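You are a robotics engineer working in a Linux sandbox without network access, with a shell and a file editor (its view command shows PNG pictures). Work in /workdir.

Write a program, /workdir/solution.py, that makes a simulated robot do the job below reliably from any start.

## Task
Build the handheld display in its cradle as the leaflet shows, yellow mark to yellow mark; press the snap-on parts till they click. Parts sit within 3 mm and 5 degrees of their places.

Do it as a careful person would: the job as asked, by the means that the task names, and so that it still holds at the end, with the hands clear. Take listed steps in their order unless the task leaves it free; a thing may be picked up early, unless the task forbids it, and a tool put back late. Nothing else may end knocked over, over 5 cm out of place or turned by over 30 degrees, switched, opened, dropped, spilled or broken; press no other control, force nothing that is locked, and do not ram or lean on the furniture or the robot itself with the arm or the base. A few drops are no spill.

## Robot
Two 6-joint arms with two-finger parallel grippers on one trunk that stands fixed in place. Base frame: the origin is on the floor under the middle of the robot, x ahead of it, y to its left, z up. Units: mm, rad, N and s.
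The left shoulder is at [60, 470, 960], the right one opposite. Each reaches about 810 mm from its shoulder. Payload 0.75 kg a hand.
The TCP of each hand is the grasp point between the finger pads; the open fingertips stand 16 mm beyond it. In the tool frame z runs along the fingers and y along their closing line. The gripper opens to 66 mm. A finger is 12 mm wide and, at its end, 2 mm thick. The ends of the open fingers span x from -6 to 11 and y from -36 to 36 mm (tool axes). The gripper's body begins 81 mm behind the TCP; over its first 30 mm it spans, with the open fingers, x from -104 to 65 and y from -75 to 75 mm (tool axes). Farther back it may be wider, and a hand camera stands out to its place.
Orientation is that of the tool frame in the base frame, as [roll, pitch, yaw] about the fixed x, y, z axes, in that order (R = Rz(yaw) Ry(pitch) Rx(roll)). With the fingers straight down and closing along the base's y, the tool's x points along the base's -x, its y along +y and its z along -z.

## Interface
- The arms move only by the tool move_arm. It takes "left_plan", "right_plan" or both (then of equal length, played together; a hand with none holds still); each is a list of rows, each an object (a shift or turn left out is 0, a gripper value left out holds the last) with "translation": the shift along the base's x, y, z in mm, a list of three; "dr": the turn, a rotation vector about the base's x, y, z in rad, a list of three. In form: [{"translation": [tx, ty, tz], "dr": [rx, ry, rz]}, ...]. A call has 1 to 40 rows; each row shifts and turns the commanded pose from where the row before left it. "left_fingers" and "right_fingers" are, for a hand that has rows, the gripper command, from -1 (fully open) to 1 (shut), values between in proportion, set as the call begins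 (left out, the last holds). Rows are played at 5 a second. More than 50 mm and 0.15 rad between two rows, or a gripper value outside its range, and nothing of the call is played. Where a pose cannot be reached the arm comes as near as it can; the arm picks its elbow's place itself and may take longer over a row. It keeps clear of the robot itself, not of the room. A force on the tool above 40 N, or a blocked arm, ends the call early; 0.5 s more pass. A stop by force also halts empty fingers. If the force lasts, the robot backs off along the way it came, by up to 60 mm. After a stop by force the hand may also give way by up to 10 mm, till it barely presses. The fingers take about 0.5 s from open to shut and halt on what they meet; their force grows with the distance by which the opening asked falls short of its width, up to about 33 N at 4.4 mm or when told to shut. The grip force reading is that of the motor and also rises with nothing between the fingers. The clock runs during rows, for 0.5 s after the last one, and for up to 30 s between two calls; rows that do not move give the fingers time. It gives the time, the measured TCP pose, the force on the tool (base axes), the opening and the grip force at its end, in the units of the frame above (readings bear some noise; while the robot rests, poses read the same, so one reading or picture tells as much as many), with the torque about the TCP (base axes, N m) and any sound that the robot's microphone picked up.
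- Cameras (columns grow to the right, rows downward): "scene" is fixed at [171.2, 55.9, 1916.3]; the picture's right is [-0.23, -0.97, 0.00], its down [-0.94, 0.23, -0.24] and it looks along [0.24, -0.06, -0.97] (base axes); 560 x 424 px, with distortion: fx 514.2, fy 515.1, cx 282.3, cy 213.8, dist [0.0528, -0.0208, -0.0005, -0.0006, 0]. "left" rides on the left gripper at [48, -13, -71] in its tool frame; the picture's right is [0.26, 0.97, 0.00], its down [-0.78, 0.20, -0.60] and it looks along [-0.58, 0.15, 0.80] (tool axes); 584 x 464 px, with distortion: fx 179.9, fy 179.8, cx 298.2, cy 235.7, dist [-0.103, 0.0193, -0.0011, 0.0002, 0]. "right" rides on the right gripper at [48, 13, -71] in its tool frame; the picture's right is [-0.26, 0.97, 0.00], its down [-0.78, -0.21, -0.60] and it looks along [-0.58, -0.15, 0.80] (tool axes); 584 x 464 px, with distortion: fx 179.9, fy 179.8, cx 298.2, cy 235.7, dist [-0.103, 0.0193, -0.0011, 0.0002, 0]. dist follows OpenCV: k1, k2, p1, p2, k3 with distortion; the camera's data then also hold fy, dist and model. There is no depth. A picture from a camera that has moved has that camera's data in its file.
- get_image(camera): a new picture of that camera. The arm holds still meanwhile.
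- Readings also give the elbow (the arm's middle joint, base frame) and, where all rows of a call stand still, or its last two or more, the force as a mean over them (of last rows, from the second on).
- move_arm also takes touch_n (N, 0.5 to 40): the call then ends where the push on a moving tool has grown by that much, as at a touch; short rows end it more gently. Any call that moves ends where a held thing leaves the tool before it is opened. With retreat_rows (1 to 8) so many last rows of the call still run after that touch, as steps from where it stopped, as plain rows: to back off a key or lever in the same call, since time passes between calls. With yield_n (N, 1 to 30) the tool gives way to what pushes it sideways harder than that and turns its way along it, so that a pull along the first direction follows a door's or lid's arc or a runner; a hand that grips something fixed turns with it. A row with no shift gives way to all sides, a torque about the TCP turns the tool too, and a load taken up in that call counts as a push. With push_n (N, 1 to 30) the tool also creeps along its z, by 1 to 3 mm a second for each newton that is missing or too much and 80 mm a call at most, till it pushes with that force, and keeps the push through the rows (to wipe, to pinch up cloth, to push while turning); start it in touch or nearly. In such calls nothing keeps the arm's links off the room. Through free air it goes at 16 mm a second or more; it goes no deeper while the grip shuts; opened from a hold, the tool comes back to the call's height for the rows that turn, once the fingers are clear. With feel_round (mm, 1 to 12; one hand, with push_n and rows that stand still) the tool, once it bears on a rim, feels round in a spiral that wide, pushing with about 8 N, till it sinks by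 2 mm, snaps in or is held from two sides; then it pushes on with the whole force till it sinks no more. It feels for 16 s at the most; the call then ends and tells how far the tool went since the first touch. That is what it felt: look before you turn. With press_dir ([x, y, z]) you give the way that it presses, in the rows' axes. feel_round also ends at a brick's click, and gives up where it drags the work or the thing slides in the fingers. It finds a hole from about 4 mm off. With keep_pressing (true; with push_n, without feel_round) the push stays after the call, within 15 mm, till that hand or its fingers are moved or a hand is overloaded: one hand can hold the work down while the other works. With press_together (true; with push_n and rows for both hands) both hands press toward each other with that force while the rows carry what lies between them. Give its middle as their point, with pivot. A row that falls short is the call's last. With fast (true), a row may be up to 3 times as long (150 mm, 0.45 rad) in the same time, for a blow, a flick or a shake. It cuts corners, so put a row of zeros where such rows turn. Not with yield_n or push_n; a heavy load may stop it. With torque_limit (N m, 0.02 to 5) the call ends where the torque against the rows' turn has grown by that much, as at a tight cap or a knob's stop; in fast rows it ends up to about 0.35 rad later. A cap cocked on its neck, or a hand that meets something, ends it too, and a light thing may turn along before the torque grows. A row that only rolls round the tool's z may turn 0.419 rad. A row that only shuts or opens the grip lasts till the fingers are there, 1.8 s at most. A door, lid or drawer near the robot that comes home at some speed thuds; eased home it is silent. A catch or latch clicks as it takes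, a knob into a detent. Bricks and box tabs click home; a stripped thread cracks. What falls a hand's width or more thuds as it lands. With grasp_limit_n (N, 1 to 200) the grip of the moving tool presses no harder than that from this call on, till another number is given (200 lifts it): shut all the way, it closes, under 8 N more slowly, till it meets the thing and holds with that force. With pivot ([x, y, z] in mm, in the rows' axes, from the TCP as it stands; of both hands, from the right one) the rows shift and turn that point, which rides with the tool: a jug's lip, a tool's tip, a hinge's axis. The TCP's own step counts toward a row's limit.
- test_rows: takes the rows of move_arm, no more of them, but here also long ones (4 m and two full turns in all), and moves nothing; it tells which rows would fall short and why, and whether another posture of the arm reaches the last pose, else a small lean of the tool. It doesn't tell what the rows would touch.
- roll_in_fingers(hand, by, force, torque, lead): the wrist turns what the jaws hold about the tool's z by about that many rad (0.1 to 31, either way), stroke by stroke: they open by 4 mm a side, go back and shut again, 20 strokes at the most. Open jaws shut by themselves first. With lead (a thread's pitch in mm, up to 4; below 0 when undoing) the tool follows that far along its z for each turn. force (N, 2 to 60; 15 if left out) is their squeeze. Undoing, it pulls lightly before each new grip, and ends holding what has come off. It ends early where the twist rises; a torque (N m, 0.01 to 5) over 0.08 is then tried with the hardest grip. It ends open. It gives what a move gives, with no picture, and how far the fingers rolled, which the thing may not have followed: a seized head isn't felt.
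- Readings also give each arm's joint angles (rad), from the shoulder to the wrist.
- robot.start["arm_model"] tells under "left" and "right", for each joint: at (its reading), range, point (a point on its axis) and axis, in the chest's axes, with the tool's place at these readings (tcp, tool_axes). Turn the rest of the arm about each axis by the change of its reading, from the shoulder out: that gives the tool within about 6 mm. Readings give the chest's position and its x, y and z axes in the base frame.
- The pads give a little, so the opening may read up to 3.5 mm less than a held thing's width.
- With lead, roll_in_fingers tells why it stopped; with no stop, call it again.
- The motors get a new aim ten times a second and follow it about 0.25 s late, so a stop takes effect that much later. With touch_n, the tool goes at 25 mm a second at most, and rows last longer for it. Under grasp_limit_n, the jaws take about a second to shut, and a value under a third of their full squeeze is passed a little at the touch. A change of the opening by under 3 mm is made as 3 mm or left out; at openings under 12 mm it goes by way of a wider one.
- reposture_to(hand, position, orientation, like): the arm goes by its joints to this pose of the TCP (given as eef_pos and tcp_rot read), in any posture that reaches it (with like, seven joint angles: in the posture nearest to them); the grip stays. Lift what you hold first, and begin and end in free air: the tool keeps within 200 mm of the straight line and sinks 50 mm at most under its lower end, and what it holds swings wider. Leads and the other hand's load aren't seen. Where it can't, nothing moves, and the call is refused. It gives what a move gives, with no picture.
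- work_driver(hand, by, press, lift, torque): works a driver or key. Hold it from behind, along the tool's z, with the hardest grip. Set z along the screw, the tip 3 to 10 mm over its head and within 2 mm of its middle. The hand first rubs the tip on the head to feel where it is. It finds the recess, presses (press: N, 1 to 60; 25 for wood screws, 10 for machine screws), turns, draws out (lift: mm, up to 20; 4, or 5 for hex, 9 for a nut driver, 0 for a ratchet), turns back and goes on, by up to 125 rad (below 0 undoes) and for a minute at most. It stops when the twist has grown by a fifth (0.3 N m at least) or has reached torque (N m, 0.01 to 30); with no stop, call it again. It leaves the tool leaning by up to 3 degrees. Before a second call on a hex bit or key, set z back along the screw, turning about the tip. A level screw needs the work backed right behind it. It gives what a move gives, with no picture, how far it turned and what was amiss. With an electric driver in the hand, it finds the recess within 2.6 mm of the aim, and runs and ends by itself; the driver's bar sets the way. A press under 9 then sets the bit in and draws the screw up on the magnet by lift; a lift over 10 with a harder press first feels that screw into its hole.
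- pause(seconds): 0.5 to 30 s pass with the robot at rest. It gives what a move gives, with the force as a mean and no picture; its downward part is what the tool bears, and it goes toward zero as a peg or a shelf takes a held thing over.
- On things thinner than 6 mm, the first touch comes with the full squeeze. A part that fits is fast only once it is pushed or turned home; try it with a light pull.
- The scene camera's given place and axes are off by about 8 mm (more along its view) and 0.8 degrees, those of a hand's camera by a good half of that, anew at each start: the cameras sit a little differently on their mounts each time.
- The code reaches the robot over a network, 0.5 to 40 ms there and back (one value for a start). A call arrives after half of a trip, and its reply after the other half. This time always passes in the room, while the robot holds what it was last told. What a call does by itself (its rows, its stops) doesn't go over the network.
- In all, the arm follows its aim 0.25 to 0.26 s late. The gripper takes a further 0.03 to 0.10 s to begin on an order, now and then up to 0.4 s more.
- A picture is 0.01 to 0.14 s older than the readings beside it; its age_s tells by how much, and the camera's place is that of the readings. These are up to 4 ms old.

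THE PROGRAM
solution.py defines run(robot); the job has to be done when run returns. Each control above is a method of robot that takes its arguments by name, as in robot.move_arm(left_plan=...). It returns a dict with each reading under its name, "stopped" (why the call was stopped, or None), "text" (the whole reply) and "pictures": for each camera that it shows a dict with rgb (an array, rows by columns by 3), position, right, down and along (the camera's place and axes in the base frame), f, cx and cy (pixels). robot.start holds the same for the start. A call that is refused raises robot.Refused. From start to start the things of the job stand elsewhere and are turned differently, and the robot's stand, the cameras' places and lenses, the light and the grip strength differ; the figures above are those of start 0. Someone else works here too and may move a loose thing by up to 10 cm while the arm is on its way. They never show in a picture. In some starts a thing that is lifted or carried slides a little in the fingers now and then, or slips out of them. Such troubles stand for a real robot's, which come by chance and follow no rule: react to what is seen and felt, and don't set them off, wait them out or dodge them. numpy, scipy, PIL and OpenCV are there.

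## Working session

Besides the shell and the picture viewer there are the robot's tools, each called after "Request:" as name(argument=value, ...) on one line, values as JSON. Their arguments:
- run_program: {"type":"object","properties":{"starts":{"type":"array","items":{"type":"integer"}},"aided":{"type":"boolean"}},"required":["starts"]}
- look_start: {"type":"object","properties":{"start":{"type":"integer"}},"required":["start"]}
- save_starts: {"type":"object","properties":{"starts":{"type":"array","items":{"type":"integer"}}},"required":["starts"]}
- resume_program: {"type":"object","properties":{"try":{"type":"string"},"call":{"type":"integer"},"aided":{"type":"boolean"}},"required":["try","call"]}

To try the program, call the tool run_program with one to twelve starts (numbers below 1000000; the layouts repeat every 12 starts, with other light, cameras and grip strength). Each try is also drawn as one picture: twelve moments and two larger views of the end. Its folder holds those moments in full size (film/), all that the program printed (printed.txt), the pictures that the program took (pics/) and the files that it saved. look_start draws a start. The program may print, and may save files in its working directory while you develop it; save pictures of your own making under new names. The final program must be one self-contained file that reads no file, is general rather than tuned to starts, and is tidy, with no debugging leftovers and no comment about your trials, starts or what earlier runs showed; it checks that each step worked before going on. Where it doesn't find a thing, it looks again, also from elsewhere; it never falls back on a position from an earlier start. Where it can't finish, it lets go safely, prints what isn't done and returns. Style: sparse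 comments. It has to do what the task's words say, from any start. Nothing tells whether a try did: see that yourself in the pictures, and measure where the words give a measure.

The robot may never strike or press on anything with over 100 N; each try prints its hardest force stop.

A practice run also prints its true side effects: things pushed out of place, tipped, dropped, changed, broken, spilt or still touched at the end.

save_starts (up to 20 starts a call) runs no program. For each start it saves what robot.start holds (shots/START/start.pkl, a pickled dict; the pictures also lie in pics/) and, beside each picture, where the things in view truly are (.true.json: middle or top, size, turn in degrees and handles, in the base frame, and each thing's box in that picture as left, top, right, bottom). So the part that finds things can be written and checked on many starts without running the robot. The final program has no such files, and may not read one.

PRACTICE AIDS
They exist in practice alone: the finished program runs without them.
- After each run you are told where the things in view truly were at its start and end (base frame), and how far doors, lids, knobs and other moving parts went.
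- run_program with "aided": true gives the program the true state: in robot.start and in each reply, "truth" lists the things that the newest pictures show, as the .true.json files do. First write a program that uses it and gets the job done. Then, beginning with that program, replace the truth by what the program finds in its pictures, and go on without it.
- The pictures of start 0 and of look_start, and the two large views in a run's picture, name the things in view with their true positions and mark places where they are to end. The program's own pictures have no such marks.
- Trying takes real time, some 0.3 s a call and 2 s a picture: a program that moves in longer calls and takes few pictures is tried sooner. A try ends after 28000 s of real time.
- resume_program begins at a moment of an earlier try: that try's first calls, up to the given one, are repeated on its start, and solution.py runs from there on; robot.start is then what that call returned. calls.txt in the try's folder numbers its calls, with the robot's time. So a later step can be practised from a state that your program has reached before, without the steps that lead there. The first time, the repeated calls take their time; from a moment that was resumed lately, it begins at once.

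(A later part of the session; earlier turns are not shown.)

```bash
cd /workdir && ls && wc -l src/*.py && cat mk.sh && cat src/a_head.py src/b_solids.py src/c_parts.py
```

```text
armfit.py
calib8.py
cmp.py
devjob.py
devlog.py
devtools.py
ds.py
e1.py
e2.py
edit.py
ev.py
ev2.py
exp1.py
exp10.py
exp11.py
exp12.py
exp13.py
exp14.py
exp15.py
exp16.py
exp17.py
exp18.py
exp19.py
exp2.py
exp20.py
exp3.py
exp4.py
exp5.py
exp6.py
exp7.py
exp8.py
exp9.py
fing1.py
fing2.py
fing3.py
fits.pkl
fv.py
kin.py
lib.py
m_cover.py
m_rest.py
m_shell.py
mdl.py
mk.sh
ov.py
pics
plot3.py
plot5.py
pv.py
pz.py
r1.py
r2.py
r3.py
r4.py
r5.py
replay.py
rs.py
runs
shots
show.py
solution.py
src
start0
t1.py
t10.py
t11.py
t12.py
t13.py
t14.py
t15.py
t16.py
t17.py
t18.py
t19.py
t2.py
t20.py
t21.py
t22.py
t23.py
t24.py
t25.py
t26.py
t27.py
t28.py
t29.py
t3.py
t30.py
t31.py
t32.py
t33.py
t34.py
t35.py
t36.py
t37.py
t38.py
t39.py
t4.py
t40.py
t41.py
t42.py
t43.py
t44.py
t45.py
t45.sh
t46.py
t47.py
t48.py
t49.py
t5.py
t50.py
t51.py
t52.py
t53.py
t54.py
t55.py
t56.py
t57.py
t58.py
t59.py
t6.py
t60.py
t7.py
t8.py
t9.py
tmp
    95 src/a_head.py
    97 src/b_solids.py
   159 src/c_parts.py
   328 src/d_vision.py
    37 src/e_belief.py
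   290 src/f_arm.py
   123 src/g_scene.py
   848 src/h_job.py
  1977 total
#!/bin/bash
# mk.sh LAST [checkpoint] [extra.py]
cd /workdir
{ for f in src/*.py; do cat $f; echo; echo; done; cat devjob.py; echo "LAST=$1; RESUME='${2:+/workdir/runs/$2}'"; [ -n "$3" ] && cat $3; } > solution.py
python3 -B -c "import solution"
"""Assembles the handheld display in its cradle, guided by the two hand cameras."""
from collections import namedtuple
from contextlib import suppress
from copy import copy
from itertools import product

import cv2
import numpy as np
from numpy.lib.stride_tricks import sliding_window_view
from scipy.linalg import block_diag
from scipy.ndimage import gaussian_filter1d
from scipy.optimize import linprog
from scipy.spatial import ConvexHull
from scipy.spatial.transform import Rotation

cv2.setNumThreads(1)
DEG = np.pi / 180
LEVER = np.array([1, 1, 1, 150, 150, 150])


# ---------------------------------------------------------------- poses (4 x 4, mm)

def pose(p=(0, 0, 0), rot=None):
    T = np.eye(4)
    T[:3, 3] = p
    if rot is not None:
        T[:3, :3] = rot
    return T


def rotation(v):
    return cv2.Rodrigues(np.asarray(v, float))[0]


def twist(d):
    return pose(d[:3], rotation(d[3:]))


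def untwist(T):
    return np.r_[T[:3, 3], Rotation.from_matrix(T[:3, :3]).as_rotvec()]


def gap(A, B):
    """The shift and the turn from A to B, in the base's axes."""
    return np.r_[B[:3, 3] - A[:3, 3], Rotation.from_matrix(B[:3, :3] @ A[:3, :3].T).as_rotvec()]


def inv(T):
    return pose(-T[:3, :3].T @ T[:3, 3], T[:3, :3].T)


def apply(T, pts):
    return np.asarray(pts, float) @ T[:3, :3].T + T[:3, 3]


def flat(x, y, z, yaw=0.0):
    return pose((x, y, z), rotation((0, 0, yaw)))


def leaning(heading, lean):
    """Tool axes with the camera's side towards `heading` and the fingers leaning that way by `lean`."""
    return rotation((0, 0, heading)) @ rotation((0, np.pi - lean, 0)) @ rotation((0, 0, np.pi))


def yaw_of(T):
    return np.arctan2(T[1, 0] - T[0, 1], T[0, 0] + T[1, 1])


def tilt_of(T):
    return np.arccos(np.clip(T[2, 2], -1, 1))


def shifted(T, d):
    return pose(T[:3, 3] + d, T[:3, :3])


def wrap(a, period=2 * np.pi):
    return (a + period / 2) % period - period / 2


def norm(v):
    return np.linalg.norm(v, axis=-1)


def adjoint(T):
    """Carries a twist from the frame T to the frame that T is given in."""
    R, (x, y, z) = T[:3, :3], T[:3, 3]
    return np.block([[R, np.array([[0, -z, y], [z, 0, -x], [-y, x, 0]]) @ R], [np.zeros((3, 3)), R]])


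def root(covariance):
    values, vectors = np.linalg.eigh(covariance)
    return vectors * np.sqrt(np.maximum(values, 0))


# ---------------------------------------------------------------- solid models

class Solid:
    """A convex body, less the convex bodies in `cuts`. A vague one looks too different in each light to go by."""

    def __init__(self, pts, colour=None, cuts=(), edges=True, vague=False):
        self.pts, self.cuts, self.has_edges, self.vague = np.asarray(pts, float), cuts, edges and not vague, vague
        self.colour = None if colour is None else np.asarray(colour, float)
        hull = ConvexHull(self.pts)
        eq = hull.equations
        face = (np.abs((eq[:, None] - eq[None]) * [1, 1, 1, 0.02]).max(2) < 2e-3).argmax(1)
        self.planes = eq[np.unique(face)]
        self.centre = (self.pts.min(0) + self.pts.max(0)) / 2
        self.radius = norm(self.pts - self.centre).max()
        self.edges = sorted((*sorted(np.delete(tri, k)), eq[i, :3].tolist(), eq[j, :3].tolist())
                            for i, tri in enumerate(hull.simplices) for k, j in enumerate(hull.neighbors[i])
                            if face[i] < face[j])

    def span(self, origin, rays):
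        """Where each ray enters and leaves, and the faces there."""
        slope = rays @ self.planes[:, :3].T
        slope[slope == 0] = 1e-12
        t = -(self.planes[:, :3] @ origin + self.planes[:, 3]) / slope
        near, far = np.where(slope < 0, t, -np.inf), np.where(slope > 0, t, np.inf)
        i, j, k = near.argmax(1), far.argmin(1), np.arange(len(rays))
        return near[k, i], far[k, j], self.planes[i, :3], self.planes[j, :3]

    def hit(self, origin, rays):
        t, leave, normal, _ = self.span(origin, rays)
        colour = np.tile(self.colour, (len(rays), 1))
        spans = [cut.span(origin, rays) for cut in self.cuts]
        for _ in range(min(len(spans), 2)):
            for cut, (t0, t1, _, n1) in zip(self.cuts, spans):
                inside = (t0 <= t + 1e-6) & (t1 > t)
                t[inside], normal[inside] = t1[inside], -n1[inside]
                colour[inside] = self.colour if cut.colour is None else cut.colour
        return np.where((t < leave) & (t > 0), t, np.inf), normal, colour


class Shape:
    """Solids in one frame, with points along their edges. The first solid is the main one."""

    def __init__(self, solids, step=2.5, glossy=False):
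        self.solids, self.face, self.glossy, self.light, rows = solids, solids[0].pts[:, 2].max(), glossy, 1.0, []
        for body in [b for s in solids for b in (s, *s.cuts) if b.has_edges]:
            for i, j, n0, n1 in body.edges:
                a, d = body.pts[i], body.pts[j] - body.pts[i]
                count = max(1, int(norm(d) / step + 0.37))
                rows += [[*(a + d * (k + 0.5) / count), *(d / count), *n0, *n1] for k in range(count)]
        rows = np.array(rows).reshape(-1, 4, 3)
        self.pts, self.along, self.n0, self.n1 = rows.transpose(1, 0, 2)
        self.sharp = (self.n0 * self.n1).sum(1) < 0.8
        self.corners = np.vstack([s.pts for s in solids])
        self.low, self.high = self.corners.min(0), self.corners.max(0)


def loft(*layers):
    return [(x, y, z) for outline, z in layers for x, y in outline]


def rect(length, width, x=0.0, y=0.0, corner=0.0):
    a, b = length / 2, width / 2
    if not corner:
        return [(x + sx * a, y + sy * b) for sx in (-1, 1) for sy in (-1, 1)]
    return [(x + sx * (a - corner + corner * np.cos(t)), y + sy * (b - corner + corner * np.sin(t)))
            for sx in (-1, 1) for sy in (-1, 1) for t in np.linspace(0, np.pi / 2, 4)]


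def disc(diameter, x=0.0, y=0.0):
    n = 12 if diameter < 10 else 20 if diameter < 25 else 32
    r = diameter / 2 / np.cos(0.8 * np.pi / n)
    return [(x + r * np.cos(t), y + r * np.sin(t)) for t in np.arange(n) * 2 * np.pi / n]


def slab(outline, z0, z1, *looks, **options):
    return Solid(loft((outline, z0), (outline, z1)), *looks, **options)


def cast(scene, origin, rays):
    """Depth, shaded colour and index in `scene` (-1: the bench, -2: something vague) along unit rays."""
    depth = np.where(rays[:, 2] < -1e-3, (BENCH_Z - origin[2]) / np.minimum(rays[:, 2], -1e-3), 1e6)
    colour, owner = np.tile(np.array(BENCH, float), (len(rays), 1)), np.full(len(rays), -1)
    for index, (shape, T) in enumerate(scene):
        o, local = apply(inv(T), origin), rays @ T[:3, :3]
        for solid in shape.solids:
            v = solid.centre - o
            reach = v @ v - solid.radius ** 2
            near = np.flatnonzero(local @ v > np.sqrt(reach)) if reach > 0 else np.arange(len(rays))
            if len(near):
                t, normal, albedo = solid.hit(o, local[near])
                first = t < depth[near]
                k = near[first]
                depth[k], owner[k] = t[first], -2 if solid.vague else index
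                colour[k] = shape.light * albedo[first] * (0.6 + 0.4 * np.maximum(normal[first] @ T[2, :3], 0))[:, None]
    return depth, colour, owner


# ---------------------------------------------------------------- the parts (x towards the yellow end, foot at z = 0)

BENCH_Z = 740.0
BENCH, FOAM, PINK, PAINT = (45, 135, 125), (68, 68, 73), (240, 170, 190), (160, 0, 200)
WHITE, YELLOW, RED, BLACK = (245, 245, 240), (238, 212, 70), (228, 85, 82), (15, 15, 15)
SIDES = (-1, 1)
POSTS = [(60 * i, 15 * j) for i in SIDES for j in SIDES]
PEDESTALS = {"board": (90, 26, -50, -85), "frame": (50, 28, 95, -85), "light guide": (44, 26, -92, 0),
             "diffuser": (44, 26, 0, 0), "screen": (44, 26, 92, 0), "bezel": (60, 38, 0, 85)}


def guide(length, width, x, y, z0, z1, z2, vague=False):
    """A white bar with a roof."""
    ridge = rect(length, 0.2, x, y) if length > width else rect(0.2, width, x, y)
    return Solid(loft((rect(length, width, x, y), z0), (rect(length, width, x, y), z1), (ridge, z2)), WHITE, vague=vague)


def cradle_shape():
    return Shape([slab(rect(196.2, 103.3), 0, 8.5, (205, 212, 215)), slab(rect(10, 40, 91.2), 8.5, 8.7, (240, 228, 110)),
                  *(guide(7, 43.5, 79.6 * i, 0, 8.5, 13.9, 18.9, True) for i in SIDES),
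                  *(guide(27, 7, 57 * i, 33.15 * j, 8.5, 13.9, 18.9, True) for i in SIDES for j in SIDES),
                  *(slab(disc(3.6, 90.5 * i, 44.3 * j), 8.5, 8.8, (70, 72, 75)) for i in SIDES for j in SIDES)])


def shell_shape():
    grey, dark = (95, 100, 108), (60, 64, 70)
    return Shape([
        slab(rect(150, 57.7, corner=4), 0.5, 12.8, grey, [slab(rect(144.4, 52, corner=1.5), 3.7, 12.81, edges=False)]),
        slab(disc(35, 30.2), 3.7, 6.5, (125, 130, 138), [slab(disc(29.4, 30.2), 3.69, 6.51, dark)]),
        slab(rect(6.2, 24.3, 2.2), 3.7, 4.5, RED), slab(rect(3, 24, 74), 8, 14.4, YELLOW),
        *(slab(disc(4.7, *p), 3.7, 21.5, (125, 100, 25)) for p in POSTS),
        *(Solid(loft((disc(4.7, *p), 21.5), (disc(2.4, *p), 24)), (200, 160, 60)) for p in POSTS),
        *(slab(rect(1.7, 44.5, 71.5 * i), 3.7, 15.2, dark, edges=False) for i in SIDES),
        *(slab(rect(23.7, 1.7, 58 * i, 25.1 * j), 3.7, 15.2, dark, edges=False) for i in SIDES for j in SIDES)])


def board_shape():
    steel = (185, 190, 190)
    keys = [body for y in (-16, 0, 16) for body in (
        slab(rect(8, 8, 27, y), 1.6, 7.5, steel), slab(disc(6.6, 27, y), 7.5, 19.7, (45, 45, 48)),
        slab(disc(4.5, 27, y), 19.7, 24.4, WHITE))]
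    return Shape([
        slab(rect(137, 46), 0, 1.6, (58, 140, 85), [slab(disc(5.6, *p), -0.01, 1.61) for p in POSTS]),
        *(guide(2.7, 16, x, 0, 1.6, 4, 6.2) for x in (-50.3, 10.3)),
        *(guide(12, 2.7, x, 17.5 * j, 1.6, 4, 6.2) for x in (-40, 0) for j in SIDES),
        slab(rect(14, 14, -30), 1.6, 1.7, (75, 75, 80)), *keys, slab(rect(14, 12, 54), 1.6, 9.3, steel),
        slab(disc(8.5, 54), 9.3, 19.2, (110, 140, 130)), slab(disc(4.4, 54), 19.2, 28.6, (150, 160, 160))])


def frame_shape():
    notches = [slab(rect(21.4, 6.72, 0, 19.65 * j), 3.19, 12.01) for j in SIDES]
    return Shape([slab(rect(68, 46), 3.2, 12, WHITE, [slab(rect(59.2, 41.2), 5.8, 12.01, WHITE, edges=False), *notches]),
                  slab(rect(56, 31), 0, 3.2, WHITE)])


def bezel_shape():
    return Shape([slab(rect(72.4, 50.4), 4, 5, (135, 150, 155), [slab(rect(54, 35), 3.99, 5.01)]),
                  slab(rect(72.4, 50.4), 0, 4, (80, 85, 90), [slab(rect(70, 48), -0.01, 4.01)])])


def cover_shape():
    holes = [disc(11.6, 54), rect(54, 35, -20), *(disc(9.6, 27, y) for y in (-16, 0, 16))]
    return Shape([slab(rect(150, 58), 0, 22, (242, 180, 90), [
        *(slab(hole, 19.9, 22.01) for hole in holes), slab(rect(145, 53), -0.01, 20, (90, 60, 30), edges=False)])])


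def finger_shape(side):
    def across(x, z):
        return [(x, side * (-0.1 + (16 - z) * 0.0918), z), (x, side * (1.94 + (16 - z) * 0.405), z)]

    wedge = [p for x, z in ((4.3, 16), (-5.4, 16), (16.1, -40), (14, -50), (-28.2, -50)) for p in across(x, z)]
    knuckle = [(x, side * y, z) for x, z in disc(18.3, 14.6, -49.8) for y in (6.5, 24.9 - (z + 49.8) / 10)]
    heel = [(x, side * y, z) for y in (5.5, 25)
            for x, z in ((-27.5, -47), (-29.6, -54.5), (-27, -57), (-21, -58.8), (15, -58.8), (15, -47))]
    stem = [(x, side * y, z) for x in (-22, 14) for y in (6.7, 26) for z in (-55, -85)]
    return Shape([Solid(np.add(pts, (3.1, 0, 0.5)), BLACK, edges=sharp)
                  for pts, sharp in ((wedge, True), (knuckle, True), (heel, False), (stem, False))], 1.5)


def bore(colour):
    return [slab(disc(5.4), -0.01, 6, np.multiply(colour, 0.25), edges=False)]


def cap_shape(colour):
    return Shape([slab(disc(12.8), 0, 12, colour, bore(colour))], 1.5)


def rolled(shape, angle):
    """The shape as it lies after rolling about its y axis. At a right angle its foot is towards -x."""
    def moved(solid):
        return Solid(apply(T, solid.pts), solid.colour, [moved(cut) for cut in solid.cuts], solid.has_edges)

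    T = twist(np.array([0, 0, 0, 0, angle, 0]))
    corners = apply(T, shape.corners)
    T[:3, 3] = -(corners[:, 0].min() + corners[:, 0].max()) / 2, 0, -corners[:, 2].min()
    return Shape([moved(solid) for solid in shape.solids], 1.5, shape.glossy)


SHAPES = {
    "panel holder": Shape([slab(rect(284, 244), 0, 5, FOAM), *(slab(rect(*p), 5, 17, PINK) for p in PEDESTALS.values())]),
    "peg holder": Shape([slab(rect(208, 96), 0, 6, FOAM)]),
    "cradle": cradle_shape(),
    "shell": shell_shape(),
    "speaker": Shape([slab(disc(28), 0, 9.9, (190, 200, 200)), slab(disc(24.3), 9.9, 10, (72, 75, 78))]),
    "held speaker": Shape([slab(disc(25.6), 0, 10, (72, 75, 78))]),
    "battery": Shape([slab(rect(44, 33.5, -2.8), 0, 9.8, (90, 145, 230)), slab(rect(5.6, 33.5, 22), 0, 9.8, RED),
                      slab(rect(34, 4.5, -3), 9.8, 9.82, (140, 175, 235), edges=False)]),
    "spacer": Shape([slab(disc(12), 0, 13, WHITE, [slab(disc(5.5), -0.01, 13.01, (110, 110, 110))])], 1.5),
    "board": board_shape(),
    "frame": frame_shape(),
    "light guide": Shape([slab(rect(58, 40), 0, 3, (190, 230, 245))]),
    "diffuser": Shape([slab(rect(58, 40), 0, 1, WHITE)]),
    "screen": Shape([slab(rect(58, 40), 0, 2, (38, 42, 46)), slab(rect(4.2, 28.4, -26.9), 2, 2.2, (215, 160, 50))],
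                    glossy=True),
    "bezel": bezel_shape(),
    "cover": cover_shape(),
    "red cap": cap_shape(RED),
    "yellow cap": cap_shape(YELLOW),
    "green cap": cap_shape((80, 185, 110)),
    "knob": Shape([slab(disc(21.5), 0.1, 15.9, (35, 37, 42)), slab(disc(21.4), 15.9, 16, (70, 70, 75)),
                   slab(disc(21.4), 0, 0.1, (70, 70, 75), bore((40, 40, 45)), edges=False)], 1.5),
}
SMALL = ("spacer", "red cap", "yellow cap", "green cap", "knob")
TIPPED = {"tipped " + kind: rolled(SHAPES[kind], np.pi / 2) for kind in (*SMALL, "speaker")}
TWO_FACED = (*SMALL[1:], "battery")
FLIPPED = {"flipped " + kind: rolled(SHAPES[kind], np.pi) for kind in (*TWO_FACED, "speaker", "screen", "board")}
SHAPES.update(TIPPED | FLIPPED)
FINGERS = [finger_shape(side) for side in SIDES]


def floor(colour):
    return [(Shape([slab(rect(300, 300), -1, 0, colour, edges=False)]), np.eye(4))]


SHADOW = (Shape([slab(rect(2000, 2000), -1, 0.05, np.multiply(BENCH, 0.65), edges=False)]), flat(0, 0, BENCH_Z))


def rest(kind=None):
    """What lies right under a part that waits on a foam holder."""
    depth = 8 if kind == "bezel" else 12 if kind else 0
    solids = [slab(rect(190, 120) if kind else rect(60, 60), -depth - 5, -depth, FOAM, edges=False)]
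    if kind:
        solids.append(slab(rect(*PEDESTALS[kind][:2]), -depth, 12 - depth, PINK))
    return [(Shape([solid]), np.eye(4)) for solid in solids]


# where on the two holders the parts wait
HOLDERS = {"panel holder": {kind: pedestal[2:] for kind, pedestal in PEDESTALS.items()},
           "peg holder": {"red cap": (-78, 25), "yellow cap": (-26, 25), "green cap": (26, 25), "knob": (78, 25)}}

# for each part: the height of its foot while it waits, what it waits on, and the turn after which it looks alike
WAITING = {
    **{kind: (740, [], 2 * np.pi) for kind in (*HOLDERS, "cradle", "shell", "cover", "battery")}, "speaker": (740, [], 0),
    **{kind: (757, rest(kind), 2 * np.pi) for kind in ("board", "screen")}, "bezel": (753, rest("bezel"), np.pi),
    **{kind: (757, rest(kind), np.pi) for kind in ("frame", "light guide", "diffuser")},
    **{kind: (746, rest(), 0) for kind in SMALL}, **{kind: (740, [], np.pi) for kind in TIPPED}}
WAITING.update({kind: (740, [], WAITING[kind.removeprefix("flipped ")][2]) for kind in FLIPPED})
```

```bash
cd /workdir && cat src/d_vision.py src/e_belief.py
```

```text
# ---------------------------------------------------------------- fitting models to pictures

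class View:
    """A picture, its lens and the best known pose of its camera."""
    lenses = {}

    def __init__(self, picture):
        self.rgb = np.asarray(picture["rgb"], np.float32)
        self.f = np.array([picture["f"], picture.get("fy", picture["f"])])
        self.c = np.array([picture["cx"], picture["cy"]])
        self.dist = np.array(picture.get("dist", [0] * 5), float)
        self.size = np.array(self.rgb.shape[1::-1])
        axes = np.array([picture["right"], picture["down"], picture["along"]], float).T
        self.T = pose(picture["position"], Rotation.from_matrix(axes).as_matrix())
        self.blurred = {}

    def pixels(self, q):
        z = np.maximum(q[..., 2], 0.2 * norm(q[..., :2]) + 1e-6)
        x, y = q[..., 0] / z, q[..., 1] / z
        k1, k2, p1, p2, k3 = self.dist
        r = x * x + y * y
        gain = 1 + r * (k1 + r * (k2 + r * k3))
        return np.stack([x * gain + 2 * p1 * x * y + p2 * (r + 2 * x * x),
                         y * gain + 2 * p2 * x * y + p1 * (r + 2 * y * y)], -1) * self.f + self.c

    def project(self, pts):
        return self.pixels(apply(inv(self.T), pts))

    def rays(self, uv):
        key = (*self.f, *self.c, *self.dist)
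        if key not in self.lenses:
            grid = np.stack(np.meshgrid(*map(np.arange, self.size)), -1).reshape(-1, 1, 2).astype(np.float32)
            K = np.array([[self.f[0], 0, self.c[0]], [0, self.f[1], self.c[1]], [0, 0, 1]])
            xy = cv2.undistortPointsIter(grid, K, self.dist, None, None, (cv2.TERM_CRITERIA_COUNT, 30, 0))
            self.lenses[key] = xy.reshape(*self.size[::-1], 2)
        xy = lookup(self.lenses[key], uv).astype(float)
        d = np.concatenate([xy, np.ones_like(xy[..., :1])], -1) @ self.T[:3, :3].T
        return d / norm(d)[..., None]

    def shows(self, uv, margin=3):
        """The gripper's body may fill the lowest fifth of a picture."""
        return ((uv > margin) & (uv < self.size * [1, 0.8] - 1 - margin)).all(-1)

    def image(self, scale):
        if scale not in self.blurred:
            self.blurred[scale] = cv2.GaussianBlur(self.rgb, (0, 0), 0.6 * scale) if scale > 1 else self.rgb
        return self.blurred[scale]


def lookup(image, uv):
    pts = np.asarray(uv, np.float32).reshape(-1, 2)
    padded = np.vstack([pts, np.zeros((1024 - len(pts) % 1024, 2), np.float32)]).reshape(-1, 1024, 2)
    out = cv2.remap(image, padded, None, cv2.INTER_LINEAR, borderMode=cv2.BORDER_REPLICATE)
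    return out.reshape(-1, *image.shape[2:])[:len(pts)].reshape(*np.shape(uv)[:-1], *image.shape[2:])


class Edges:
    """The visible edge points of the bodies in `group`, each with the colour profile expected across it."""
    TAPS = np.arange(-3.25, 3.3, 0.5)

    def __init__(self, view, group, others=(), scale=1, most=900):
        self.view, self.scale, eye = view, scale, view.T[:3, 3]
        parts = []
        for index, (shape, T) in enumerate(group):
            sight = shape.pts - apply(inv(T), eye)
            k = np.flatnonzero(shape.sharp | ((shape.n0 * sight).sum(1) * (shape.n1 * sight).sum(1) < 0))
            parts.append(np.c_[apply(T, shape.pts[k]), shape.along[k] @ T[:3, :3].T, np.full(len(k), index), k])
        parts = np.vstack(parts)
        parts = parts[view.shows(view.project(parts[:, :3]), 4 * scale)]
        scene = [*group, *others]
        sight = parts[:, :3] - eye
        parts = parts[cast(scene, eye, sight / norm(sight)[:, None])[0] > norm(sight) - 0.7]
        uv = view.project(parts[:, :3])
        tangent = (view.project(parts[:, :3] + 0.01 * parts[:, 3:6]) - uv) * 100
        length = norm(tangent) + 1e-6
        spacing = max(2.0 * scale, length.sum() / most)
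        keep = np.diff(np.cumsum(np.minimum(length / spacing, 1)) // 1, prepend=0) > 0
        parts, uv, tangent = parts[keep], uv[keep], (tangent / length[:, None])[keep]
        normal = tangent[:, ::-1] * [1, -1]

        taps = uv[:, None] + normal[:, None] * self.TAPS[:, None] * scale
        depth, colour, owner = cast(scene, eye, view.rays(taps).reshape(-1, 3))
        depth, owner = depth.reshape(-1, 14), owner.reshape(-1, 14)
        far = norm(parts[:, :3] - eye)[:, None]
        own = ((owner == parts[:, 6:7]) & (np.abs(depth - far) < 0.03 * scale * far))[:, 6:8].any(1)
        covered = ((owner >= len(group)) & (depth < far - 1) | (owner == -2)).any(1) | ~view.shows(taps, 0).all(1)
        colour = colour.reshape(-1, 14, 3)
        step = norm(colour[:, 7] - colour[:, 6])
        slope = gaussian_filter1d(np.diff(colour, axis=1), 1.7, axis=1, mode="constant")
        k = own & ~covered & (step > 8)
        self.pts, self.source = parts[k, :3], parts[k, 6:].astype(int)
        self.uv, self.normal, self.tangent, self.slope = uv[k], normal[k], tangent[k], slope[k]
        self.contrast = np.sqrt((self.slope ** 2).sum((1, 2)))
        self.weight = self.contrast / (self.contrast + 25)

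    def response(self, reach):
        """How well each profile matches the picture at shifts of half a scaled pixel, within +-reach steps."""
        along = np.arange(-reach - 6.5, reach + 7) * 0.5 * self.scale
        line = self.uv[:, None] + self.normal[:, None] * along[:, None]
        image = self.view.image(self.scale)
        seen = sum(lookup(image, line + self.tangent[:, None] * k * self.scale) for k in (-0.8, 0, 0.8)) / 3
        seen = sliding_window_view(np.diff(seen, axis=1), 13, axis=1)
        window = np.exp(-0.5 * (np.arange(-6, 7) / 4.0) ** 2).astype(np.float32)
        match = np.einsum("nscw,nwc->ns", seen, (self.slope * window[:, None]).astype(np.float32))
        energy = np.einsum("nscw,w->ns", seen * seen, window)
        expected = np.sqrt(np.einsum("nwc,w->n", self.slope ** 2, window))[:, None]
        match = match / expected / np.sqrt(energy + 4 + (0.2 * expected) ** 2)
        return np.where(self.view.shows(line[:, 6:-7], 0), match, 0)

    def bleed(self):
        """Which way, and how much, each edge is pushed by a bright side that is overexposed."""
        behind, ahead = (lookup(self.view.rgb, self.uv + side * 2.5 * self.normal).mean(1) for side in SIDES)
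        return np.clip((behind - ahead) / 60, -1, 1) * np.clip((np.maximum(behind, ahead) - 225) / 25, 0.25, 1)

    def jacobian(self, frame):
        """Pixels across each edge for a small twist of the group in `frame`."""
        local = apply(inv(frame), self.pts)
        steps = np.diag([0.01] * 3 + [1e-4] * 3)
        return np.stack([((self.view.project(apply(frame @ twist(d), local)) - self.uv) * self.normal).sum(1) / d.sum()
                         for d in steps], 1)


def peaks(table, centre, width):
    """Per row: place (in steps from the middle) and height of the best peak near `centre`."""
    reach = table.shape[1] // 2
    steps = np.arange(-reach, reach + 1)
    is_peak = np.zeros(table.shape, bool)
    is_peak[:, 1:-1] = (table[:, 1:-1] >= table[:, :-2]) & (table[:, 1:-1] > table[:, 2:])
    best = np.where(is_peak, table * np.exp(-0.5 * ((steps - centre[:, None]) / width) ** 2), 0).argmax(1)
    best, rows = np.clip(best, 1, 2 * reach - 1), np.arange(len(table))
    a, b, c = table[rows, best - 1], table[rows, best], table[rows, best + 1]
    return (best - reach + np.clip(0.5 * (a - c) / np.minimum(a - 2 * b + c, -1e-6), -1, 1),
            np.where(is_peak[rows, best], np.maximum(b, 0), 0))


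def search(table, J, weight, spread):
    """The twist within the prior `spread` that puts most edges on a response."""
    reach, rows, rng = table.shape[1] // 2, np.arange(len(table)), np.random.default_rng(0)
    gain = np.pad(np.maximum(table, 0) ** 2 * weight[:, None], ((0, 0), (1, 1))) / weight.sum()
    gain, J = gaussian_filter1d(gain, 1.0, axis=1), (J @ spread).astype(np.float32)
    best = np.zeros((1, 6))
    for width in (1.1, 0.45, 0.2, 0.08):
        trial = np.vstack([best, best[rng.integers(len(best), size=1200)] + width * rng.standard_normal((1200, 6))])
        index = np.clip(np.rint(trial.astype(np.float32) @ J.T).astype(int) + reach + 1, 0, 2 * reach + 2)
        best = trial[np.argsort(0.004 * (trial ** 2).sum(1) - gain[rows, index].sum(1))[:12]]
    return spread @ best[0]


BLEED = 0.8


class Fit:
    """Moves `group` as one body till its edges lie on the picture's.

    `doubt` is the covariance of a twist in `frame` beforehand. The picture alone says: info @ twist = pull.
    """

    def __init__(self, view, group, frame, doubt, others=()):
        doubt = doubt + np.diag([1e-4] * 3 + [1e-8] * 3)
        prior, spread = np.linalg.inv(doubt), root(doubt)
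        self.frame, self.score, self.count = frame, 0.0, 0
        play = norm(spread[:3]).max() * view.f[0] / norm(frame[:3, 3] - view.T[:3, 3])
        size = np.ptp(view.project(np.vstack([apply(T, s.corners) for s, T in group])), axis=0).min()
        scales = (4, 2, 1, 1) if play > 6 and size > 60 else (2, 1, 1) if play > 1.5 and size > 25 else (1, 1)
        for stage, scale in enumerate(scales):
            move = self.frame @ inv(frame)
            edges = Edges(view, [(s, move @ T) for s, T in group], others, scale, 350 if scale > 1 else 800)
            self.count = len(edges.pts)
            if self.count < 5:
                self.score = 0.0
                break
            J = edges.jacobian(self.frame) * 2 / scale
            reach = int(np.clip(2.6 * norm(J @ spread).max(), 8, 40)) if stage == 0 else 8
            table = edges.response(reach)
            if group[0][0].glossy:
                table = np.maximum(table, -0.75 * table)
            d = np.r_[search(table, J, edges.weight, spread) if stage == 0 else np.zeros(6), BLEED]
            J, belief = np.c_[J, edges.bleed() / scale], block_diag(prior, BLEED ** -2)
            expected = np.r_[-untwist(inv(frame) @ self.frame), BLEED]
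            for width in (3.0, 2.5, 2.0, 1.5, 1.5):
                at, height = peaks(table, J @ d, 1.5 * width)
                w = edges.weight * height ** 2 / (1 + ((at - J @ d) / width) ** 2) ** 2 * min(1.0, 60 / self.count)
                info = (J.T * w) @ J
                d = np.linalg.solve(info + belief, (J.T * w) @ at + belief @ expected)
            self.frame = self.frame @ twist(d[:6])
            self.info = info[:6, :6] - np.outer(info[6, :6], info[6, :6]) / (info[6, 6] + belief[6, 6])
            self.pull = (self.info + prior) @ untwist(inv(frame) @ self.frame)
            self.edges, self.miss, self.bled = edges, (at - J @ d) * scale / 2, d[6]
            self.agree = height * np.exp(-0.5 * (self.miss / (0.9 * scale)) ** 2)
            self.score = float(self.agree @ edges.weight / edges.weight.sum())


def tint(rgb):
    rgb = np.asarray(rgb, float) + 15
    return rgb / rgb.sum(-1, keepdims=True) - 1 / 3


def colours(view, shape, T, others):
    """Seen and expected colours at points on a body, and which points lie on it and which beside it."""
    uv = view.project(apply(T, shape.corners))
    low, high = uv.min(0), uv.max(0)
    uv = np.stack(np.meshgrid(*np.linspace(low - 4, high + 4, 40).T), -1).reshape(-1, 2)
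    uv = uv[view.shows(uv)]
    _, expected, owner = cast([(shape, T), *others], view.T[:3, 3], view.rays(uv))
    return lookup(view.rgb, uv), expected, owner == 0, (owner != 0) & (expected.max(1) > 20)


def shaded(view, shape, T, others):
    """The shape as dim as it looks in the shadow of the fingers."""
    seen, expected, on, _ = colours(view, shape, T, others)
    shape = copy(shape)
    if on.sum() > 60:
        shape.light = np.clip(np.median(seen[on].sum(1) / expected[on].sum(1)), 0.2, 1)
    return shape


def unlike(seen, expected):
    """How far seen colours are from expected ones, with little regard to light and saturation."""
    light = np.log((seen.sum(-1) + 60) / (expected.sum(-1) + 60))
    seen, expected = tint(seen), tint(expected)
    strength = np.clip((seen * expected).sum(-1) / (norm(expected) ** 2 + 1e-6), 0.55, 1.4)
    return (norm(seen - strength[..., None] * expected) / 0.07) ** 2 + (light / 0.9) ** 2


def likeness(view, shape, T, others):
    seen, expected, on, beside = colours(view, shape, T, others)
    if on.sum() < 60:
        return 0.0
    match = np.exp(-unlike(seen, expected))
    _, hue, share = np.unique(np.rint(tint(expected[on]) * 7) @ (1, 10, 100), return_inverse=True, return_counts=True)
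    return np.average(match[on], weights=share[hue] ** -0.6) * (0.5 + 0.5 * match[beside].sum() / max(beside.sum(), 1))


def unexplained(view, shape, scene):
    """The view, painted over wherever the scene accounts for its colours as well as the shape would."""
    uv = np.stack(np.meshgrid(*(np.arange(0.5, size, 2) for size in view.size)), -1)
    expected = cast(scene, view.T[:3, 3], view.rays(uv).reshape(-1, 3))[1].reshape(*uv.shape[:2], 3)
    seen, known = lookup(view.rgb, uv), view.shows(uv) & (expected.max(2) > 20)
    seen = seen * np.median((expected.sum(2) / (seen.sum(2) + 1))[known])
    own = np.min([unlike(seen, solid.colour) for solid in shape.solids[:2]], 0)
    novel = np.clip(4 * (np.minimum(unlike(seen, expected), 1.5) - own), 0, 1) * known
    novel = cv2.resize(cv2.medianBlur(novel.astype(np.float32), 3), view.size)[..., None]
    painted = copy(view)
    painted.rgb, painted.blurred = (novel * view.rgb + (1 - novel) * PAINT).astype(np.float32), {}
    return painted


def standing_out(view, painted, shape, T, others):
    """How much more of a body is left unpainted than of its surroundings."""
    seen, _, on, beside = colours(view, shape, T, others)
    left = norm(colours(painted, shape, T, others)[0] - PAINT) / (norm(seen - PAINT) + 1)
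    return left[on].sum() / (on.sum() + 1) - 1.5 * left[beside].sum() / (beside.sum() + 1)


def mismatch(view, corners, scenes, inside=False):
    """How far the picture is from each scene's colours round `corners`, or just inside the scenes' first bodies."""
    uv = view.project(corners)
    uv = np.stack(np.meshgrid(*np.linspace(uv.min(0) - 4, uv.max(0) + 4, 60).T), -1).reshape(-1, 2)
    drawn, on = [cast(scene, view.T[:3, 3], view.rays(uv)) for scene in scenes], view.shows(uv)
    if inside:
        on &= np.all([owner == 0 for _, _, owner in drawn], 0)
        on = cv2.erode(on.reshape(60, 60).astype(np.uint8), np.ones((5, 5))).ravel() > 0
    seen, misses = lookup(view.rgb, uv)[on], []
    for _, expected, _ in drawn:
        expected = cv2.GaussianBlur(expected.reshape(60, 60, 3), (0, 0), 1.0).reshape(-1, 3)[on]
        gain = np.clip((seen * expected).sum(0) / ((expected ** 2).sum(0) + 1), 0.5, 2.2)
        misses.append(np.abs(seen - gain * expected).sum() / (on.sum() + 1))
    return np.array(misses) + 1


def slopes(image):
    """Colour gradients along x and y, of unit length where they are strong."""
    image = cv2.GaussianBlur(np.asarray(image, np.float32), (0, 0), 1.0)
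    gx, gy = cv2.Sobel(image, -1, 1, 0, scale=1 / 8), cv2.Sobel(image, -1, 0, 1, scale=1 / 8)
    size = np.sqrt((gx * gx + gy * gy).sum(2, keepdims=True) + 12)
    return gx / size, gy / size


def sketch(bodies, eye, centre, cells):
    """The colours that `eye` would see through a level grid round `centre`."""
    rays = np.stack([*np.meshgrid(cells, cells), np.zeros((len(cells),) * 2)], -1).reshape(-1, 3) + centre - eye
    return cast(bodies, eye, rays / norm(rays)[:, None])[1].reshape(len(cells), -1, 3).astype(np.float32)


def sightings(view, shape, foot, ground, period, count):
    """The flat poses at which the body best matches the picture, laid out on the plane of the body's top."""
    radius, eye, top = norm(shape.corners[:, :2]).max(), view.T[:3, 3], foot + shape.face
    step = float(np.clip(radius / 14, 1.3, 4))
    half, reach = int(radius / step) + (4 if period else 9), 1.1 * (eye[2] - top) + radius
    cells, span = np.arange(-half, half + 1) * step, np.arange(-reach - 8 * step, reach + 8 * step, step)
    pts = np.stack([*np.meshgrid(eye[0] + span, eye[1] + span), np.full((len(span),) * 2, top)], -1)
    uv, mask = view.project(pts), np.ones(view.rgb.shape[:2], np.float32)
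    for solid, U in ((solid, U) for s, U in view.fingers for solid in s.solids):
        cv2.fillConvexPoly(mask, cv2.convexHull(view.project(apply(U, solid.pts)).astype(np.int32)), 0)
    clear = (view.shows(uv) * lookup(cv2.erode(mask, np.ones((9, 9))), uv))[..., None]
    seen = [g * clear for g in slopes(lookup(view.image(2 if step > 2 else 1), uv))]
    pts = pts[half:-half, half:-half]
    best, turn = np.zeros(pts.shape[:2], np.float32), np.zeros(pts.shape[:2])

    def match(plan, rows, columns):
        model = slopes(plan)
        window = np.s_[rows[0]:rows[-1] + len(cells), columns[0]:columns[-1] + len(cells)]
        return (sum(cv2.matchTemplate(a[window], b, cv2.TM_CCORR) for a, b in zip(seen, model))
                / (np.square(model).sum() + 10))

    def bodies(x, y):
        return [(shape, flat(x, y, foot)), *((s, flat(x, y, foot) @ U) for s, U in ground)]

    everywhere = np.arange(len(pts))
    if period:
        plan = sketch(bodies(0, 0), np.array([0, 0, top + 3000]), (0, 0, top), cells)
        for yaw in np.arange(0, period, 2 * step / radius):
            M = cv2.getRotationMatrix2D((half, half), -yaw / DEG, 1)
            score = match(cv2.warpAffine(plan, M, plan.shape[:2], borderMode=cv2.BORDER_REPLICATE), *[everywhere] * 2)
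            best, turn = np.maximum(best, score), np.where(score > best, yaw, turn)
    else:
        for rows, columns in product(np.array_split(everywhere, 6), repeat=2):
            centre = pts[rows[len(rows) // 2], columns[len(columns) // 2]]
            best[np.ix_(rows, columns)] = match(sketch(bodies(*centre[:2]), eye, centre, cells), rows, columns)
    found = []
    for _ in range(count):
        row, column = np.unravel_index(best.argmax(), best.shape)
        if best[row, column] > 0.15:
            found.append(flat(*pts[row, column, :2], foot, turn[row, column]))
        cv2.circle(best, (int(column), int(row)), int(0.6 * radius / step) + 3, 0, -1)
    return found


# ---------------------------------------------------------------- what is known

class Belief:
    """One Kalman filter over the errors of both arms and of every thing's pose."""

    def __init__(self):
        self.P, self.members = np.zeros((0, 0)), []

    def join(self, member, sigmas):
        n = len(self.P)
        self.P = block_diag(self.P, np.diag(np.square(sigmas)))
        self.members.append(member)
        return slice(n, len(self.P))

    def rows(self, *blocks):
        H = np.zeros((len(blocks[0][1]), len(self.P)))
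        for slot, block in blocks:
            H[:, slot] += block
        return H

    def loosen(self, slot, sigmas):
        self.P[slot, slot] += np.diag(np.square(sigmas))

    def rewrite(self, slot, H):
        """The errors in `slot` become H times the present errors."""
        self.P[slot] = H @ self.P
        self.P[:, slot] = self.P @ H.T

    def update(self, H, miss, noise):
        gain = np.linalg.solve(H @ self.P @ H.T + noise, H @ self.P).T
        change = gain @ miss
        self.P -= gain @ H @ self.P
        self.P = (self.P + self.P.T) / 2
        for member in self.members:
            member.correct(change[member.slot])
```

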